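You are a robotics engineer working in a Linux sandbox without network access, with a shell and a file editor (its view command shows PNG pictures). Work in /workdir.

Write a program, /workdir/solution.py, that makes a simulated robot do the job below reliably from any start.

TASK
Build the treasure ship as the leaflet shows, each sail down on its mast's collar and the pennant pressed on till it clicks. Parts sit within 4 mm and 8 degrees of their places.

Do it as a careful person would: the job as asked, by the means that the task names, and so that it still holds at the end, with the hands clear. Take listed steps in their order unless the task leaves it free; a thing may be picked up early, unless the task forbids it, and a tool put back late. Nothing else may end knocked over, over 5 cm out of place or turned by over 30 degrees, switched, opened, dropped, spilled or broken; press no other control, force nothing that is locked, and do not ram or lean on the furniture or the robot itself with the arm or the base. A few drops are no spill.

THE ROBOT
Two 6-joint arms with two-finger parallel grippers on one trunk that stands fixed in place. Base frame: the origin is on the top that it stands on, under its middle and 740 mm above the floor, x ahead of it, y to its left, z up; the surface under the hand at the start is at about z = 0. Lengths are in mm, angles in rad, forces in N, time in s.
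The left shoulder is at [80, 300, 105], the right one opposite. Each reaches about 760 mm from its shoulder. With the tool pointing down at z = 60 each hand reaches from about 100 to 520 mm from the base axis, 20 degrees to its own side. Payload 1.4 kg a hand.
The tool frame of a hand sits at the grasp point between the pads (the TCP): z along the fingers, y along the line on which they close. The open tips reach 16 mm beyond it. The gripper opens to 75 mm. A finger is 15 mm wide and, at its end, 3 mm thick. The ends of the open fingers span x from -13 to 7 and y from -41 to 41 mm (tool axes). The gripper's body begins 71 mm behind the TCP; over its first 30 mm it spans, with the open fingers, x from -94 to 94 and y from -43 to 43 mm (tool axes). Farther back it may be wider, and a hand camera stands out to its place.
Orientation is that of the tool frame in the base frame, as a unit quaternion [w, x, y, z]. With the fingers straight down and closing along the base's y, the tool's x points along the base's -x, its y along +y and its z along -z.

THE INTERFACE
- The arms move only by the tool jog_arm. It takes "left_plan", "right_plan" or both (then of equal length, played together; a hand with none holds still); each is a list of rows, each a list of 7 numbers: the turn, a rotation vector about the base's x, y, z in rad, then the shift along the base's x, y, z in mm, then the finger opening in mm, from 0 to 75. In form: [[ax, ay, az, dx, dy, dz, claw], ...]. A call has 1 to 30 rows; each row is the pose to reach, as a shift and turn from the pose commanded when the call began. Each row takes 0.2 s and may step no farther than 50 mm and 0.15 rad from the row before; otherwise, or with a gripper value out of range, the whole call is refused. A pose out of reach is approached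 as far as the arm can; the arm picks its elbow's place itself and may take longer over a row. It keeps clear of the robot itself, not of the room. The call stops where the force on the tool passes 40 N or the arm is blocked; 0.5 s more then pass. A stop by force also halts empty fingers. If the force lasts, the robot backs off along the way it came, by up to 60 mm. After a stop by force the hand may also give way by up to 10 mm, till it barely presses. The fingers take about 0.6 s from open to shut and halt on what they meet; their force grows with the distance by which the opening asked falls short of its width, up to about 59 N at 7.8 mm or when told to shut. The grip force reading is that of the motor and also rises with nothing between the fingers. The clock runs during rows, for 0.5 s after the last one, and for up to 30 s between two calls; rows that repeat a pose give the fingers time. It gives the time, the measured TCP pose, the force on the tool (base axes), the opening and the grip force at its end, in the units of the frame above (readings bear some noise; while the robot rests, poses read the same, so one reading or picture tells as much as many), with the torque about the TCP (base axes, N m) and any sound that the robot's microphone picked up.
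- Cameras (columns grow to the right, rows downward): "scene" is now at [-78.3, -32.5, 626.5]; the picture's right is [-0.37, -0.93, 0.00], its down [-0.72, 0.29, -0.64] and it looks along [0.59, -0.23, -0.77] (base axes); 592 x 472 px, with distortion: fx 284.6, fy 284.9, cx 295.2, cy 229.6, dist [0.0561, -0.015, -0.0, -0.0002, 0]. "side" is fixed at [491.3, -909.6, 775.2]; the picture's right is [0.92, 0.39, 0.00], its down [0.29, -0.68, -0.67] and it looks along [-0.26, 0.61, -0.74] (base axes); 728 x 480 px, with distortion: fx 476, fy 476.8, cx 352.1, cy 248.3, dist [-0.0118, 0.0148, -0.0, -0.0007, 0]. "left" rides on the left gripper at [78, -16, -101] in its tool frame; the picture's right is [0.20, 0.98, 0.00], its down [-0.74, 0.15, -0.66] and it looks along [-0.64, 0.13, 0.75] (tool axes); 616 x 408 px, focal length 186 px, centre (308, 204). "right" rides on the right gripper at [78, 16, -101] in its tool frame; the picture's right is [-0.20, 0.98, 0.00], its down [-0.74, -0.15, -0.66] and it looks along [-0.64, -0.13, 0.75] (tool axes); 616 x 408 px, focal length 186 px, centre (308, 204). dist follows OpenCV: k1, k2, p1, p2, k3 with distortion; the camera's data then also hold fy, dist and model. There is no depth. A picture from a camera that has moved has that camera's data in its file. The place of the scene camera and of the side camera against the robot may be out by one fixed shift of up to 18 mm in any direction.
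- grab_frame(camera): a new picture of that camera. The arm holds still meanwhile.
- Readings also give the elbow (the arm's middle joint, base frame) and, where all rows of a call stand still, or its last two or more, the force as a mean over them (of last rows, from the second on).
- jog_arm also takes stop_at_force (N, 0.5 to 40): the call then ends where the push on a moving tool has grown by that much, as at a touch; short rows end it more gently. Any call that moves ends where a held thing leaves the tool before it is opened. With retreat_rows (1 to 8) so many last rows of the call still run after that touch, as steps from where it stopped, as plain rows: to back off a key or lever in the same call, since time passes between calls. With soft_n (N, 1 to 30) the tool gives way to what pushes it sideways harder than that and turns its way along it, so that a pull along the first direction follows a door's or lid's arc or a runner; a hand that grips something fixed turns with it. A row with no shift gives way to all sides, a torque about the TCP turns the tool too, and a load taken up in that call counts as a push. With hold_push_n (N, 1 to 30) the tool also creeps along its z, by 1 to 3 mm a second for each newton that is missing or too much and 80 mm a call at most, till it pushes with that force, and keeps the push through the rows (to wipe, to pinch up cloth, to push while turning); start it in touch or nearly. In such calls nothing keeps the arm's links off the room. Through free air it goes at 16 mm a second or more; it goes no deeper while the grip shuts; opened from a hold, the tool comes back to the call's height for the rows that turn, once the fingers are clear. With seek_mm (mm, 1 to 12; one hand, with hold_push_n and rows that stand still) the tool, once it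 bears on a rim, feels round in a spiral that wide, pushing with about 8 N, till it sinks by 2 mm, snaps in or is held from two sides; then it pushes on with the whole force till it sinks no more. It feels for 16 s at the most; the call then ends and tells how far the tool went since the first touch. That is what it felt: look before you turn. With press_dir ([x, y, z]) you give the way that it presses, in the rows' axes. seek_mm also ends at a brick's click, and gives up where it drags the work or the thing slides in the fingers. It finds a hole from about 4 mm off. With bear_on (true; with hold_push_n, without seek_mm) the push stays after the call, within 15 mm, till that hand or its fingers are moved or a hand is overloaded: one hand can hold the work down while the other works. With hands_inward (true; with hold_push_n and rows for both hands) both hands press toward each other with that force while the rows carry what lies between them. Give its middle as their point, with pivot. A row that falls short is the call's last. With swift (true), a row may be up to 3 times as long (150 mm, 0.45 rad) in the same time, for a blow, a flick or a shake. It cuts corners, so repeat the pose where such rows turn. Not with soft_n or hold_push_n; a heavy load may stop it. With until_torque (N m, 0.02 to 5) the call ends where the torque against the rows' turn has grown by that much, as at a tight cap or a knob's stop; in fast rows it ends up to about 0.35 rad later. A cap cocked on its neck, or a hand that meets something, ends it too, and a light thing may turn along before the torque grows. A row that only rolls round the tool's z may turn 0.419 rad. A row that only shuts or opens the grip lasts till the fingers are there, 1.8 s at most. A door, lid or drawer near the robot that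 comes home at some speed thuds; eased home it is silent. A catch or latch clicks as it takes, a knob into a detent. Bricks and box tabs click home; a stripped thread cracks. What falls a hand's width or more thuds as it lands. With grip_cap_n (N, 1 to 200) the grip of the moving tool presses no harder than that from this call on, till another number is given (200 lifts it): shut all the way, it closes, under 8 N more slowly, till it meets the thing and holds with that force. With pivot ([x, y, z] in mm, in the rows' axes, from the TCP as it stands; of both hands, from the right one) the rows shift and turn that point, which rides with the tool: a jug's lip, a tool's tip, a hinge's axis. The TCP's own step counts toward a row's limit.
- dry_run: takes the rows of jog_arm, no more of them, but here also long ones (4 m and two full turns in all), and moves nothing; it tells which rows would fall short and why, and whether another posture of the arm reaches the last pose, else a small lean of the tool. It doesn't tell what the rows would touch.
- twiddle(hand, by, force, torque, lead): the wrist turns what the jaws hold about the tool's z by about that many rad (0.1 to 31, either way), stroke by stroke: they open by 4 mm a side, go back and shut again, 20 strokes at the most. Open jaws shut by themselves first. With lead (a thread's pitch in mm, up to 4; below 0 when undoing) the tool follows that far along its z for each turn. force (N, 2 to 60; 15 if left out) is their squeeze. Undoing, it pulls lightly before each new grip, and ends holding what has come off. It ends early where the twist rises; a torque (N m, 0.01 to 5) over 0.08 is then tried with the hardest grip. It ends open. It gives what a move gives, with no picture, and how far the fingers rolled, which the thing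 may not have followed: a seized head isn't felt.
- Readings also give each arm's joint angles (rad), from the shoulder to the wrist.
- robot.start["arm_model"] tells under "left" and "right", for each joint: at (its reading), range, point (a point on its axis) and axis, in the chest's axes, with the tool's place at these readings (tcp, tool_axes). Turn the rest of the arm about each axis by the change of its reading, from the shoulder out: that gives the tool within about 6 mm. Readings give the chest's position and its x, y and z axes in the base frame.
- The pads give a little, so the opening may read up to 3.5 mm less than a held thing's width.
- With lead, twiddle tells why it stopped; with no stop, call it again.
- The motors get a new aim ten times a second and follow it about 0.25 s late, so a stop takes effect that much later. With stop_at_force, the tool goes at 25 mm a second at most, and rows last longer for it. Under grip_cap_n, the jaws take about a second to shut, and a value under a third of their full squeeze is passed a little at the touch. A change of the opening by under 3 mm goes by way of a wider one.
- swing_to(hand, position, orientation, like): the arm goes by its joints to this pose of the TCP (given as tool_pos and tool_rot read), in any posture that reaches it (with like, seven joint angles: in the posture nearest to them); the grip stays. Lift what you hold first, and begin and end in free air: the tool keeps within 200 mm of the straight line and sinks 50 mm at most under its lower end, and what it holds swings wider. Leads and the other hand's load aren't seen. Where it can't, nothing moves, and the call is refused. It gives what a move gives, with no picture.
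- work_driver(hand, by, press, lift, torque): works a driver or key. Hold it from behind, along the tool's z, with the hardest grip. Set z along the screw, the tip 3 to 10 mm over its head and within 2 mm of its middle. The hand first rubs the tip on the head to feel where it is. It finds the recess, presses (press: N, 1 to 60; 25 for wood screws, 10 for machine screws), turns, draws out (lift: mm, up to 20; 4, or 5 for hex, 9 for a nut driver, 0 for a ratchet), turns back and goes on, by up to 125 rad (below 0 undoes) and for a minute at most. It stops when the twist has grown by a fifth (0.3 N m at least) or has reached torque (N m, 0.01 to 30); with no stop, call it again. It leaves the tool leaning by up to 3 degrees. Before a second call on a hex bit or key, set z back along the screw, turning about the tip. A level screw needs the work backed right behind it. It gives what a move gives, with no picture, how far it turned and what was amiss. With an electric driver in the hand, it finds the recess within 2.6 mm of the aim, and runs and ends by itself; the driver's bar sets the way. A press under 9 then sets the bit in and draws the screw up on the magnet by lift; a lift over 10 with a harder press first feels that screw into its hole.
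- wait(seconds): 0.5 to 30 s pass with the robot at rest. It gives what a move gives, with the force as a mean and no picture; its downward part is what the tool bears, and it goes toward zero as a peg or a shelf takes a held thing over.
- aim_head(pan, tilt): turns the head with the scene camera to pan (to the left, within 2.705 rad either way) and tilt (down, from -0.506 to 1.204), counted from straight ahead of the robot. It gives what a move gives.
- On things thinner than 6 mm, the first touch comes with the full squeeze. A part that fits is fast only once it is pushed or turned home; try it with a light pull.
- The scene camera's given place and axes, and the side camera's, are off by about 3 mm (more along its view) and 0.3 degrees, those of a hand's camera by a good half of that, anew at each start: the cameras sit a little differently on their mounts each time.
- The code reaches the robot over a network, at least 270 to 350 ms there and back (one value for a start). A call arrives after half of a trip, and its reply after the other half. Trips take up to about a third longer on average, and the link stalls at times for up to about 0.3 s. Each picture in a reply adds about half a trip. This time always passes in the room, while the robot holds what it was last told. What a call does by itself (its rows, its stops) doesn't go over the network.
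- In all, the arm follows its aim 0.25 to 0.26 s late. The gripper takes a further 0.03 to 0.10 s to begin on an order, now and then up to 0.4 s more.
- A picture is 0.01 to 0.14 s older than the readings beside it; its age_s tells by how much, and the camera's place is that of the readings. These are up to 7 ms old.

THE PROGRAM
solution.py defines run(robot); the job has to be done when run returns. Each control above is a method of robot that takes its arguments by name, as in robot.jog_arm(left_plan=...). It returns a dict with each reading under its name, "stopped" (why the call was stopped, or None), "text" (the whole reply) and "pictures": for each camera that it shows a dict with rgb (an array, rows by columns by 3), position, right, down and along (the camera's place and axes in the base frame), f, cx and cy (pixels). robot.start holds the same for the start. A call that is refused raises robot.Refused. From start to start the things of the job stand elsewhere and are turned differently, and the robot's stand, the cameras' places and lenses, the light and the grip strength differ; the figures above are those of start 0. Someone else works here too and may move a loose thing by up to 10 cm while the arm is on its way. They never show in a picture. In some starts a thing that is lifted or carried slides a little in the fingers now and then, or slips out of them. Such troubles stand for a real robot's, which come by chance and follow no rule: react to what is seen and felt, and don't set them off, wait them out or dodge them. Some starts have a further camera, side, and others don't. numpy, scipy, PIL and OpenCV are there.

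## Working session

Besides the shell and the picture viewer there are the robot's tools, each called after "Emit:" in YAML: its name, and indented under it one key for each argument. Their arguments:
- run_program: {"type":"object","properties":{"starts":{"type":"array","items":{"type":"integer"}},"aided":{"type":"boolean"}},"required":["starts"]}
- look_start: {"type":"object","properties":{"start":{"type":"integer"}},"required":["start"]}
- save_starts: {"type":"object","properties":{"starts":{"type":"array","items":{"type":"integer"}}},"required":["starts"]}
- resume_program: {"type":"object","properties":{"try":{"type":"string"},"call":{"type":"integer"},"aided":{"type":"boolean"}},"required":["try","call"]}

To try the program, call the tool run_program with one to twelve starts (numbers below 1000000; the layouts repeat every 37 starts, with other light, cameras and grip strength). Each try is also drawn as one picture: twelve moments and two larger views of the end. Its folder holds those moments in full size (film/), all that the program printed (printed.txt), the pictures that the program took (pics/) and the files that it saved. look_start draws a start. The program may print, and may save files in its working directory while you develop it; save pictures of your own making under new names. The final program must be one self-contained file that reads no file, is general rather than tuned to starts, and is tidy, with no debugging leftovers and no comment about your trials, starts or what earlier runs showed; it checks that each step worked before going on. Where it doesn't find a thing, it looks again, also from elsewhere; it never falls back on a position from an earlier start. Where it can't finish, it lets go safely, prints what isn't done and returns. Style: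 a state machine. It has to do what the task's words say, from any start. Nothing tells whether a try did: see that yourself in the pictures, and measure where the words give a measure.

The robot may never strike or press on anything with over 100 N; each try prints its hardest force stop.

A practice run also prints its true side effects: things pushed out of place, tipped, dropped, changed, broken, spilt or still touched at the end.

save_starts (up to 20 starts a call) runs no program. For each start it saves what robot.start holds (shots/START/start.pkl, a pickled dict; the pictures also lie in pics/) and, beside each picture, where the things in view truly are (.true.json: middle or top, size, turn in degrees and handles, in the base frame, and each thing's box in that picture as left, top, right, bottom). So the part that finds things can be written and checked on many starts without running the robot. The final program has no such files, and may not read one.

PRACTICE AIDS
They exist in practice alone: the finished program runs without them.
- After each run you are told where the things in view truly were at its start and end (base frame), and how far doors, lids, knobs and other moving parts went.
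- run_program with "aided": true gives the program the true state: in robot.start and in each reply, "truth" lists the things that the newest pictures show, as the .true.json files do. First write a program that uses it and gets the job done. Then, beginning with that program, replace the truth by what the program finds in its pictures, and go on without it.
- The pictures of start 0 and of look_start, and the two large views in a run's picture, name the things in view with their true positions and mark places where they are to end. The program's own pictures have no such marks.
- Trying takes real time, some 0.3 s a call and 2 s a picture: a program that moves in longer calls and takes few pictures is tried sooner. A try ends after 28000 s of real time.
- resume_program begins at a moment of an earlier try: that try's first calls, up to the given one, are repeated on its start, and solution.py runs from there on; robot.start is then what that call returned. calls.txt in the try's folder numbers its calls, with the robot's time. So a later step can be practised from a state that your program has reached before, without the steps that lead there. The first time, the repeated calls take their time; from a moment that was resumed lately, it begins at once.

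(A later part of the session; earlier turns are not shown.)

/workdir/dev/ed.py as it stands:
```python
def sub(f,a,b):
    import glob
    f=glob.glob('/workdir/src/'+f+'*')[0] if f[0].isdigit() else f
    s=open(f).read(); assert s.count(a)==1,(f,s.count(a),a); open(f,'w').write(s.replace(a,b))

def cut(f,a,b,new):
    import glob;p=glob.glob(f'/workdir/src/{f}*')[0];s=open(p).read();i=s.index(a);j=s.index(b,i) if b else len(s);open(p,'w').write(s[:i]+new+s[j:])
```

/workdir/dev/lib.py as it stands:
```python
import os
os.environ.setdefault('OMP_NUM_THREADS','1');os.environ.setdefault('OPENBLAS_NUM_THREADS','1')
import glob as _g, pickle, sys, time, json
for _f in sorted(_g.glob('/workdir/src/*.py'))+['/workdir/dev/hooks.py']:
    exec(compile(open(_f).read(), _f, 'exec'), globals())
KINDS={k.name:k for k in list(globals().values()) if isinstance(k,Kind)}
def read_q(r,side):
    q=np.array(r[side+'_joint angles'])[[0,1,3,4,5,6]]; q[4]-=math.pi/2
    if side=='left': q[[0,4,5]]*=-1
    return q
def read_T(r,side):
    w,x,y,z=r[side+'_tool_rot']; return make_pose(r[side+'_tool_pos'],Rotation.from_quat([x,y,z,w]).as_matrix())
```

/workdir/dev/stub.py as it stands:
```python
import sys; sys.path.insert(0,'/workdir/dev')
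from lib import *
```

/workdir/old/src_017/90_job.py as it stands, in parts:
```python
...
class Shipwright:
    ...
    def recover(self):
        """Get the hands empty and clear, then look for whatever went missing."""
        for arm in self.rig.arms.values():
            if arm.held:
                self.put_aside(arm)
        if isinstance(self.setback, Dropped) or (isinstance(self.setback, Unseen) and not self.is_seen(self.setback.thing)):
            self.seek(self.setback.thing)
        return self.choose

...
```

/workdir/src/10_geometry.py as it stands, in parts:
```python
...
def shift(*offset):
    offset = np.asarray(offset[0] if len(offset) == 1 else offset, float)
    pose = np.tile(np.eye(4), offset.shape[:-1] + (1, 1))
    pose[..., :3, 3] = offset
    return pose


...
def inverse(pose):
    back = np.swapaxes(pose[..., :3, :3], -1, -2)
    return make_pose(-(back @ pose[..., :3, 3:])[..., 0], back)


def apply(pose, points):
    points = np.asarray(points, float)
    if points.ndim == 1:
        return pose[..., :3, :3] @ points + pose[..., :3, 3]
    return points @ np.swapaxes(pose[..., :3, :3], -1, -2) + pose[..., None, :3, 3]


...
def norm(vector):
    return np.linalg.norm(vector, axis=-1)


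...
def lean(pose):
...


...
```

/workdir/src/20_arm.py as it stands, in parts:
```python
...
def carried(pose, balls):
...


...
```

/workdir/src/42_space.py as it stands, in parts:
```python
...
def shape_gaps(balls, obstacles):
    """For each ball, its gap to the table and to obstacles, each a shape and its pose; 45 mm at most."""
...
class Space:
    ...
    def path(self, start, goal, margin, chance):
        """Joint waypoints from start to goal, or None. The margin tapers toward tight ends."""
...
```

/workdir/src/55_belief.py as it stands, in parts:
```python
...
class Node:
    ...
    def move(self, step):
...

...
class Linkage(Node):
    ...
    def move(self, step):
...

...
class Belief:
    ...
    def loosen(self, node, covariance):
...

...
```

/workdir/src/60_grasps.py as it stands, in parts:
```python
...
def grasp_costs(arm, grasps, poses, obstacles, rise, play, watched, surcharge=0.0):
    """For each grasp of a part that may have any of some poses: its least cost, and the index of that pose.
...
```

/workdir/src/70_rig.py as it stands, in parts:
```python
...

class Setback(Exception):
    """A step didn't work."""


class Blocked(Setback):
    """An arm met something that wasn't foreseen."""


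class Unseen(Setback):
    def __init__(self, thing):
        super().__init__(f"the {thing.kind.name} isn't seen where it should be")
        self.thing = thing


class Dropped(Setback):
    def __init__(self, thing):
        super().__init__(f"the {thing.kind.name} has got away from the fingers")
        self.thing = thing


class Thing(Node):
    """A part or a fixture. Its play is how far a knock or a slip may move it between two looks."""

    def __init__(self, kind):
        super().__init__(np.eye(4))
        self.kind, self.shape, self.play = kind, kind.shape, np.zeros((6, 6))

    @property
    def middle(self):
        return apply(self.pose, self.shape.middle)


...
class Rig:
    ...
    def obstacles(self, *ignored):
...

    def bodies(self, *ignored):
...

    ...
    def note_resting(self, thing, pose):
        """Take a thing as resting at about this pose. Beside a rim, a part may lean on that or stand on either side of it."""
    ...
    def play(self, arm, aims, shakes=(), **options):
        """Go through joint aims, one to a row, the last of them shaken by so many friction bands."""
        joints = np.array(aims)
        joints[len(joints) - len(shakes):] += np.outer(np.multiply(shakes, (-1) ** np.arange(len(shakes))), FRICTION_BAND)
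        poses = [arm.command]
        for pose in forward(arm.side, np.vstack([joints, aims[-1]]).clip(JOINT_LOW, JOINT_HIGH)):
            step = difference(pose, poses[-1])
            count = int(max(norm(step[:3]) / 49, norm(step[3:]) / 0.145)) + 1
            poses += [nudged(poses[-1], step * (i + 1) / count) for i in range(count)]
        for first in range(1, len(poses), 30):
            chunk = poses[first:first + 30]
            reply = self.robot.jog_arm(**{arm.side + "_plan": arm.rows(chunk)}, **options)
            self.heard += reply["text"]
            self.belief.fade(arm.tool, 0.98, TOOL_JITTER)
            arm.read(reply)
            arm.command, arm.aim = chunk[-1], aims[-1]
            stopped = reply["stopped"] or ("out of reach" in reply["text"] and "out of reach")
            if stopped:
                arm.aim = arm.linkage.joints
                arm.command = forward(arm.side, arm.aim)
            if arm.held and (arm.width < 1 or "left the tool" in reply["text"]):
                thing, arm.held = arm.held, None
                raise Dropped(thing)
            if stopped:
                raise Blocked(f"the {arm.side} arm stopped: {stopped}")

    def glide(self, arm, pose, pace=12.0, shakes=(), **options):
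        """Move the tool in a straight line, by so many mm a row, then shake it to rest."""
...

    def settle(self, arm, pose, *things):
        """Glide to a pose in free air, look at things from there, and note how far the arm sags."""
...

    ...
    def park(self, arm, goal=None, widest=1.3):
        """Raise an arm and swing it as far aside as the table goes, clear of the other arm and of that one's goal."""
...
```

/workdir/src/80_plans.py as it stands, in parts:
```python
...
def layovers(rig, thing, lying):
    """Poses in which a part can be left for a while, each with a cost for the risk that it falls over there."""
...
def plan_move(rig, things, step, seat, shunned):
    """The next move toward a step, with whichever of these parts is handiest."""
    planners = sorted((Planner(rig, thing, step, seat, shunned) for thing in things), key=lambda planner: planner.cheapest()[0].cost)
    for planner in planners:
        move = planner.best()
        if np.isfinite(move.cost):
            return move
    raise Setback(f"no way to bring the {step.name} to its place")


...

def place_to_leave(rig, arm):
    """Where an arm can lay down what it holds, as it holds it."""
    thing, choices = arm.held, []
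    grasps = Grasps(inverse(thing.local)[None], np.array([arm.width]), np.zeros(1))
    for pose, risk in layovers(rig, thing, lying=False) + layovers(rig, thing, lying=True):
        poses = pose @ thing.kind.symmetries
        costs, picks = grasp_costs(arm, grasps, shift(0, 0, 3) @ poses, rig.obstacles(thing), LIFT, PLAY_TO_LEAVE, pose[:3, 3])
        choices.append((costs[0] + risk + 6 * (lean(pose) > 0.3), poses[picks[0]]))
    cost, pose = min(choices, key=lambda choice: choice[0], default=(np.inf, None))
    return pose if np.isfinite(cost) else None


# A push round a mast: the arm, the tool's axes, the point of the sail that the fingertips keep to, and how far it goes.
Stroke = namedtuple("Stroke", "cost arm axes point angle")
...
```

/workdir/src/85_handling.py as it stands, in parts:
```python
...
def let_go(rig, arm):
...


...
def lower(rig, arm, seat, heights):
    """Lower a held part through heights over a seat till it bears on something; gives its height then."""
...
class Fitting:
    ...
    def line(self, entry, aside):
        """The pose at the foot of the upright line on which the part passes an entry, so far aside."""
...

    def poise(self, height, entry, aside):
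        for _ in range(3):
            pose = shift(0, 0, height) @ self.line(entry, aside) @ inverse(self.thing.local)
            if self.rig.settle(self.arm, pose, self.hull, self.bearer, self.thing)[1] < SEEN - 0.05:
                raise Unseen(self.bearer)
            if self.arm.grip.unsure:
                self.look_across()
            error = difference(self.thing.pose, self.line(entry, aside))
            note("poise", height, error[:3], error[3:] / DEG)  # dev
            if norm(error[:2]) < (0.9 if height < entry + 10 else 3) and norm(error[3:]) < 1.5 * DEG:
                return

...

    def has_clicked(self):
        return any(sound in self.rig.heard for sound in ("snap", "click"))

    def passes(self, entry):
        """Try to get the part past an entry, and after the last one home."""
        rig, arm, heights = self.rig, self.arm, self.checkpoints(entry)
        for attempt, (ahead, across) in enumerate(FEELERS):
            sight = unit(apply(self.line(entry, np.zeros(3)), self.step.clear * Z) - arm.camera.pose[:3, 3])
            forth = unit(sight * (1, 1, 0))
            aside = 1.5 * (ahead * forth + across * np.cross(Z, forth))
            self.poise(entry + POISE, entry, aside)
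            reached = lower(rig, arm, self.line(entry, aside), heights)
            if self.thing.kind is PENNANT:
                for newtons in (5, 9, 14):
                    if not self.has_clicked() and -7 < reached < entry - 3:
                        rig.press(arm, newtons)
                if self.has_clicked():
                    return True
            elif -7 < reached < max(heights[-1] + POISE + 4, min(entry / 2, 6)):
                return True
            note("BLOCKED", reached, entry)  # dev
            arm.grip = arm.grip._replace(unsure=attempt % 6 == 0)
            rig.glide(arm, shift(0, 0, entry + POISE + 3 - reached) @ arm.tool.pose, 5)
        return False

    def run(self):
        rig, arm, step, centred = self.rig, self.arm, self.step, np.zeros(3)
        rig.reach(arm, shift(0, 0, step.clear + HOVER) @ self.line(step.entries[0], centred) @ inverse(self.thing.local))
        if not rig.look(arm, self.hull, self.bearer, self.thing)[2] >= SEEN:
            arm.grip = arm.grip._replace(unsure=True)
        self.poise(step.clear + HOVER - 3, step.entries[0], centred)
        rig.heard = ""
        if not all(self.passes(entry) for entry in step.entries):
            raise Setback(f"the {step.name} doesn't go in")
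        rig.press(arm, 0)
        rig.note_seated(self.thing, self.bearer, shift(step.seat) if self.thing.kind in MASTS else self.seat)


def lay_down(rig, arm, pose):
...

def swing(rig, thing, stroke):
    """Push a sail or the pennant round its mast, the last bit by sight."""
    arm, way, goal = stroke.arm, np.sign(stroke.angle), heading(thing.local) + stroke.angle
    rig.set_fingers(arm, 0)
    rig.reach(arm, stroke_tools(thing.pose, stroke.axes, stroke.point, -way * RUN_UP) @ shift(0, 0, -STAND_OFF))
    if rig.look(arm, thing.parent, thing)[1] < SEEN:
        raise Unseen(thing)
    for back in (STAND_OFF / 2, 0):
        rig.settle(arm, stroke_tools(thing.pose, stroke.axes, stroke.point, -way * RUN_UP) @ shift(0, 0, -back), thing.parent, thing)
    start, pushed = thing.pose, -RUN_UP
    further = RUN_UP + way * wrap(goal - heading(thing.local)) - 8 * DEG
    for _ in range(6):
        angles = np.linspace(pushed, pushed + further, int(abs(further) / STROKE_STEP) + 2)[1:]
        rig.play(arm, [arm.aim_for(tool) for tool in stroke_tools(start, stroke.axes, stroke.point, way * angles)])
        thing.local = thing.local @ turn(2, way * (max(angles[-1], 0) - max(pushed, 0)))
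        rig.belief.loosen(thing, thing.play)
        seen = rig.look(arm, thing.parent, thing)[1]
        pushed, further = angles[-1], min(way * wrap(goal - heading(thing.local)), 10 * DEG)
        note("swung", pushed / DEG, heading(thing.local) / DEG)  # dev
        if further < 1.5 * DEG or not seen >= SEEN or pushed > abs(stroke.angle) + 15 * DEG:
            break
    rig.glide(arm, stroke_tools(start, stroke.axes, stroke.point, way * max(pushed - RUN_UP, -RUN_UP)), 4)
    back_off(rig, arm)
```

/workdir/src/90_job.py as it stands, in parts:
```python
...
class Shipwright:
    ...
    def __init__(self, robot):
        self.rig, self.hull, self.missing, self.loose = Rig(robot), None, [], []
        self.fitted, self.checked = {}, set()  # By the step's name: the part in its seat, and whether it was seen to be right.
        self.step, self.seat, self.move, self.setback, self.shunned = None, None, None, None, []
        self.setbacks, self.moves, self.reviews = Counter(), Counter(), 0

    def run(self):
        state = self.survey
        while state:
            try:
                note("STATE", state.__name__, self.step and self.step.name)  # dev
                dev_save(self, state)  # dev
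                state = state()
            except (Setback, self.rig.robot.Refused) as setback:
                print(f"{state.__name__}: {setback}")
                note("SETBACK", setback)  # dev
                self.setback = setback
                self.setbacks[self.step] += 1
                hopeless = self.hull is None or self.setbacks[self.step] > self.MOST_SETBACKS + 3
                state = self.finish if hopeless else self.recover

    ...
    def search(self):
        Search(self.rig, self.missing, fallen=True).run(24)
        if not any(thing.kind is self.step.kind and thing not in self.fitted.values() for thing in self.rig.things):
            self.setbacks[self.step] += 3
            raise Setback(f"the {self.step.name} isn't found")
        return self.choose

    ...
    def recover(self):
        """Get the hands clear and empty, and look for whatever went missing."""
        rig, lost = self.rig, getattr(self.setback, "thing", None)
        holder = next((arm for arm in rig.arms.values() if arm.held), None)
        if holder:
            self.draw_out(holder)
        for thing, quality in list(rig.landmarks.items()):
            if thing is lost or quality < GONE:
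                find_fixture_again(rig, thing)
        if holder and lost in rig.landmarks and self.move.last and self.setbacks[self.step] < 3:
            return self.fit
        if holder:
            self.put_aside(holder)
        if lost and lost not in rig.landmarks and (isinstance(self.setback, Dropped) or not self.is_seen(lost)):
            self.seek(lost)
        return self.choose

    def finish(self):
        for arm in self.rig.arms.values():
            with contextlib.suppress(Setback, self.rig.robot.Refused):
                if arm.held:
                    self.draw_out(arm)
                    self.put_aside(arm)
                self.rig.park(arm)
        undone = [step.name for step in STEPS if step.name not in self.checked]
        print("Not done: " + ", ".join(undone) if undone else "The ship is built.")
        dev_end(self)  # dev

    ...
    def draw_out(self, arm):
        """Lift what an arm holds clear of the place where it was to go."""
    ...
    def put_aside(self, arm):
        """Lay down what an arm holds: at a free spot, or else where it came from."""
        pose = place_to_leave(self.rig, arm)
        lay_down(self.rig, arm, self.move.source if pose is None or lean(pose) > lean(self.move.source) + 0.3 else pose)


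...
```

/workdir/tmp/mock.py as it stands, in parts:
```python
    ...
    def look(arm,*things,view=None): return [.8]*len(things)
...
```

```bash
cd /workdir; cat dev/ed.py; cat > tmp/e.py <<'EOF'
import sys; sys.path.insert(0,'/workdir/dev')
from ed import sub, cut
sub('70','''        """Go through joint aims, one to a row, the last of them shaken by so many friction bands."""
        joints = np.array(aims)
        joints[len(joints) - len(shakes):] += np.outer(np.multiply(shakes, (-1) ** np.arange(len(shakes))), FRICTION_BAND)
''','''        """Go through joint aims, one to a row, leading them against friction; the last are shaken by so many friction bands."""
        joints, plain = np.array(aims), len(aims) - len(shakes)
        joints[:plain] += 0.6 * np.abs(FRICTION_BAND) * np.tanh(np.diff(joints[:plain], axis=0, prepend=[arm.aim]) / 0.002)
        joints[plain:] += np.outer(np.multiply(shakes, (-1) ** np.arange(len(shakes))), FRICTION_BAND)
''')
cut('70','class Setback(Exception):','class Thing(Node):','''class Setback(Exception):
    """A step didn't work, perhaps because a thing isn't as believed. Its weight counts toward giving the step up."""

    def __init__(self, text, thing=None, weight=1):
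        super().__init__(text)
        self.thing, self.weight = thing, weight


class Blocked(Setback):
    """An arm met something that wasn't foreseen."""


class Unseen(Setback):
    def __init__(self, thing):
        super().__init__(f"the {thing.kind.name} isn't seen where it should be", thing)


class Lost(Setback):
    """A part has to be sought anew."""


class Dropped(Lost):
    def __init__(self, thing):
        super().__init__(f"the {thing.kind.name} has got away from the fingers", thing)


''')
sub('80','''    raise Setback(f"no way to bring the {step.name} to its place")''','''    raise Lost(f"no way to bring the {step.name} to its place", things[0], 3)''')
sub('85','''            if self.rig.settle(self.arm, pose, self.hull, self.bearer, self.thing)[1] < SEEN - 0.05:
                raise Unseen(self.bearer)
''','''            seen = self.rig.settle(self.arm, pose, self.hull, self.bearer, self.thing)
            for thing, quality, least in zip((self.hull, self.bearer), seen, (SEEN - 0.05, SEEN - 0.15)):
                if quality < least:
                    raise Unseen(thing)
''')
sub('85','''    def has_clicked(self):''','''    def tow(self):
        """If something lies under the rudder's blade, draw the hull ahead by the post; tells whether it did."""
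        rig, arm, hull = self.rig, self.arm, self.hull
        ways = np.outer(np.arange(0, 33, 3), hull.pose[:3, 0])
        blades = carried(shift(ways) @ hull.pose @ self.seat, np.insert(RUDDER.shape.points, 3, 2.5, axis=1))
        clear = shape_gaps(blades, rig.bodies(hull, *(thing for thing in rig.things if thing.parent is not World))).min(1) > 0
        if clear[0] or not clear.any():
            return False
        way = ways[clear.argmax()] + 7 * hull.pose[:3, 0]
        for moved in (np.zeros(3), way):
            rig.glide(arm, shift(moved + 9 * Z) @ hull.pose @ self.seat @ inverse(self.thing.local), 2.5, WIGGLE)
        hull.local = shift(way - 2 * hull.pose[:3, 0]) @ hull.local
        rig.belief.loosen(hull, hull.play)
        rig.look(arm, hull, self.thing)
        return True

    def has_clicked(self):''')
sub('85','''            if self.thing.kind is PENNANT:
                for newtons''','''            if self.thing.kind is RUDDER and self.hull.kind is HULL and reached < entry - 6 and self.tow():
                reached = lower(rig, arm, self.line(entry, aside), heights[1:])
            if self.thing.kind is PENNANT:
                for newtons''')
sub('85','''            raise Setback(f"the {step.name} doesn't go in")''','''            raise Setback(f"the {step.name} doesn't go in", weight=2)''')
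sub('90','''                self.setback = setback
                self.setbacks[self.step] += 1
                hopeless = self.hull is None or self.setbacks[self.step] > self.MOST_SETBACKS + 3
''','''                self.setback = setback if isinstance(setback, Setback) else Setback(str(setback))
                self.setbacks[self.step] += self.setback.weight
                hopeless = self.hull is None or self.setbacks[self.step] > self.MOST_SETBACKS + 6
''')
sub('90','''            self.setbacks[self.step] += 3
            raise Setback(f"the {self.step.name} isn't found")''','''            raise Setback(f"the {self.step.name} isn't found", weight=4)''')
sub('90','''getattr(self.setback, "thing", None)''','''self.setback.thing''')
sub('90','''isinstance(self.setback, Dropped)''','''isinstance(self.setback, Lost)''')
sub('90','''        for arm in self.rig.arms.values():
            with contextlib.suppress(Setback, self.rig.robot.Refused):
                if arm.held:
                    self.draw_out(arm)
                    self.put_aside(arm)
                self.rig.park(arm)
''','''        rig = self.rig
        for arm, action in itertools.product(rig.arms.values(), (self.draw_out, self.put_aside, functools.partial(set_down_here, rig))):
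            with contextlib.suppress(Setback, rig.robot.Refused):
                if arm.held:
                    action(arm)
        for arm in rig.arms.values():
            with contextlib.suppress(Setback, rig.robot.Refused):
                rig.park(arm)
''')
sub('90','''        pose = place_to_leave(self.rig, arm)
        lay_down(self.rig, arm, self.move.source if pose is None or lean(pose) > lean(self.move.source) + 0.3 else pose)
''','''        pose = place_to_leave(self.rig, arm, self.move.source, self.refuges)
        self.refuges.append(pose)
        lay_down(self.rig, arm, pose)
        self.refuges = []
''')
sub('90','''        """Lay down what an arm holds: at a free spot, or else where it came from."""
''','''        """Lay down what an arm holds, at a place that hasn't been tried in vain."""
''')
sub('90','''        self.step, self.seat, self.move, self.setback, self.shunned = None, None, None, None, []
''','''        self.step, self.seat, self.move, self.setback = None, None, None, None
        self.shunned, self.refuges = [], []  # The grasps, and the places to lay a part down, that have been tried.
''')
cut('80','def place_to_leave(rig, arm):','# A push round a mast','''def place_to_leave(rig, arm, source, shunned):
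    """Where an arm can lay down what it holds, as it holds it: at a free spot, or else where it came from."""
    thing = arm.held
    choices, grasps = [(16.0, source)], Grasps(inverse(thing.local)[None], np.array([arm.width]), np.zeros(1))
    for pose, risk in layovers(rig, thing, lying=False) + layovers(rig, thing, lying=True):
        poses = pose @ thing.kind.symmetries
        costs, picks = grasp_costs(arm, grasps, shift(0, 0, 3) @ poses, rig.obstacles(thing), LIFT, PLAY_TO_LEAVE, pose[:3, 3])
        choices.append((costs[0] + risk + 16 * (lean(pose) > lean(source) + 0.3), poses[picks[0]]))
    return min(choices, key=lambda choice: choice[0] + sum(20 * (norm((choice[1] - pose)[:2, 3]) < 30) for pose in shunned))[1]


''')
sub('85','''def swing(rig, thing, stroke):''','''def set_down_here(rig, arm):
    """The last resort: lower a part onto whatever lies under it, and let go."""
    thing = arm.held
    height = apply(thing.pose, thing.shape.corners)[:, 2].min()
    lower(rig, arm, shift(0, 0, -height) @ thing.pose, np.arange(height - 8, -16, -8))
    let_go(rig, arm)


def swing(rig, thing, stroke):''')
EOF
python tmp/e.py; cp dev/stub.py solution.py; cat dev/stub.py; cat tmp/mock.py | head -60; (time python tmp/mock.py 2 2>&1 | tail -30)
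```

```text
def sub(f,a,b):
    import glob
    f=glob.glob('/workdir/src/'+f+'*')[0] if f[0].isdigit() else f
    s=open(f).read(); assert s.count(a)==1,(f,s.count(a),a); open(f,'w').write(s.replace(a,b))

def cut(f,a,b,new):
    import glob;p=glob.glob(f'/workdir/src/{f}*')[0];s=open(p).read();i=s.index(a);j=s.index(b,i) if b else len(s);open(p,'w').write(s[:i]+new+s[j:])
import sys; sys.path.insert(0,'/workdir/dev')
from lib import *
# runs the state machine after the survey against a perfect mock robot
import sys; sys.path.insert(0,'/workdir/tmp')
from feas2 import *
import lib
def mock(i):
    rig=setup(i);del rig.balks;job=Shipwright(rig.robot);job.rig=rig;job.hull=[t for t in rig.things if t.kind is HULL][0]
    rig.landmarks={t:SEEN for t in rig.things if t.kind in LANDMARKS}
    for t in rig.things:
        if t.kind is RUDDER: rig.note_resting(t,t.pose)
    start=rig.robot.start;W={'left':75,'right':75}
    class R:
        Refused=ZeroDivisionError
        def jog_arm(**k):
            side='left' if 'left_plan' in k else 'right';arm=rig.arms[side];row=np.array(k[side+'_plan'][-1]);p=nudged(arm.command,np.roll(row[:6],3));DEV['n']+=1
            W[side]=job.move.width if 'grip_cap_n' in k or arm.held else row[6]
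            if arm.held:
                arm.read_pose(p);p=shift(0,0,max(0,job.move.target[2,3]-arm.held.pose[2,3])*(norm((job.move.target-arm.held.pose)[:2,3])<20))@p
            x,y,z,w=Rotation.from_matrix(p[:3,:3]).as_quat()
            return {side+'_tool_rot':(w,x,y,z),side+'_tool_pos':p[:3,3],side+'_grip_width':W[side],'text':'snap','stopped':None}
        def dry_run(**k):
            assert len(list(k.values())[0])<=30;note('dry');return {'text':'ok'}
    rig.robot=R
    def look(arm,*things,view=None): return [.8]*len(things)
    rig.look=look
    job.loose=[t for t in rig.things if t.kind.vanes or t.kind in MASTS];job.survey=job.choose
    return job
if __name__=='__main__':
    lib.dev_save=lambda *a:None
    os.makedirs('m'+sys.argv[1],exist_ok=True);job=mock(int(sys.argv[1]));os.chdir('m'+sys.argv[1]);open('log.txt','w');job.run()
The ship is built.
285 89 90 191
real	1m29.985s
user	1m28.717s
sys	0m1.090s
```

```bash
cd /workdir; cat > tmp/e.py <<'EOF'
import sys; sys.path.insert(0,'/workdir/dev')
from ed import sub, cut
sub('85','''np.arange(height - 8, -16, -8))
''','''np.arange(height - 8, -16, -8))
    rig.note_resting(thing, thing.pose)
''')
EOF
python tmp/e.py; grep -n -A14 "STATE fit rudder" m2/log.txt | cut -c1-200 | head -30; rm -rf m2; python -c "
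import sys; sys.path.insert(0,'dev'); import lib; print('ok')"
```

```text
ok
grep: m2/log.txt: No such file or directory
```

```bash
cd /workdir; find . -name m2 -maxdepth 3; grep -n -A18 "STATE fit rudder" $(find . -name m2 -maxdepth 3|head -1)/log.txt | cut -c1-160 | head -30
```

```text
./tmp/m2
118:95/0 STATE fit rudder
119-97/0 sag [ 0.  0. -0.  0.  0.  0.]
120-98/0 ACROSS [0. 0. 0. 0. 0. 0.]
121-99/0 poise 47.0 [ 0.  0. 47.] [-0.  0.  0.]
122-100/0 sag [ 0.  0. -0.  0.  0.  0.]
123-100/0 poise 23.5 [ 0.  -0.  23.5] [-0.  0. -0.]
124-101/0 lower 11 [ 0. -0. 11. -0.  0.  0.]
125-102/0 lower 4 [ 0. -0.  4. -0. -0.  0.]
126-103/0 lower -6 [ 0.  0.  0. -0.  0. -0.]
127-106/0 lower 4 [-0. -0.  4. -0.  0. -0.]
128-107/0 lower -6 [ 0.  0.  0.  0.  0. -0.]
129-110/0 STATE check rudder
130-110/0 STATE choose rudder
131-110/0 ===== move short mast right cost 3.9 w 8 at [ -4.3   0.  104.3] [ 0.5  0.  -0.9] pitch [30, 30] from [ 344. -451.    8.] LAST [ 300. -116.   16.] 47
132-110/0 STATE fetch aft mast
133-113/0 sag [ 0. -0.  0. -0. -0. -0.]
134-114/0 sag [ 0.  0. -0. -0. -0. -0.]
135-115/0 sag [ 0. -0.  0. -0. -0. -0.]
136-116/0 grasp [-0.  0.  0.] 8 8
```

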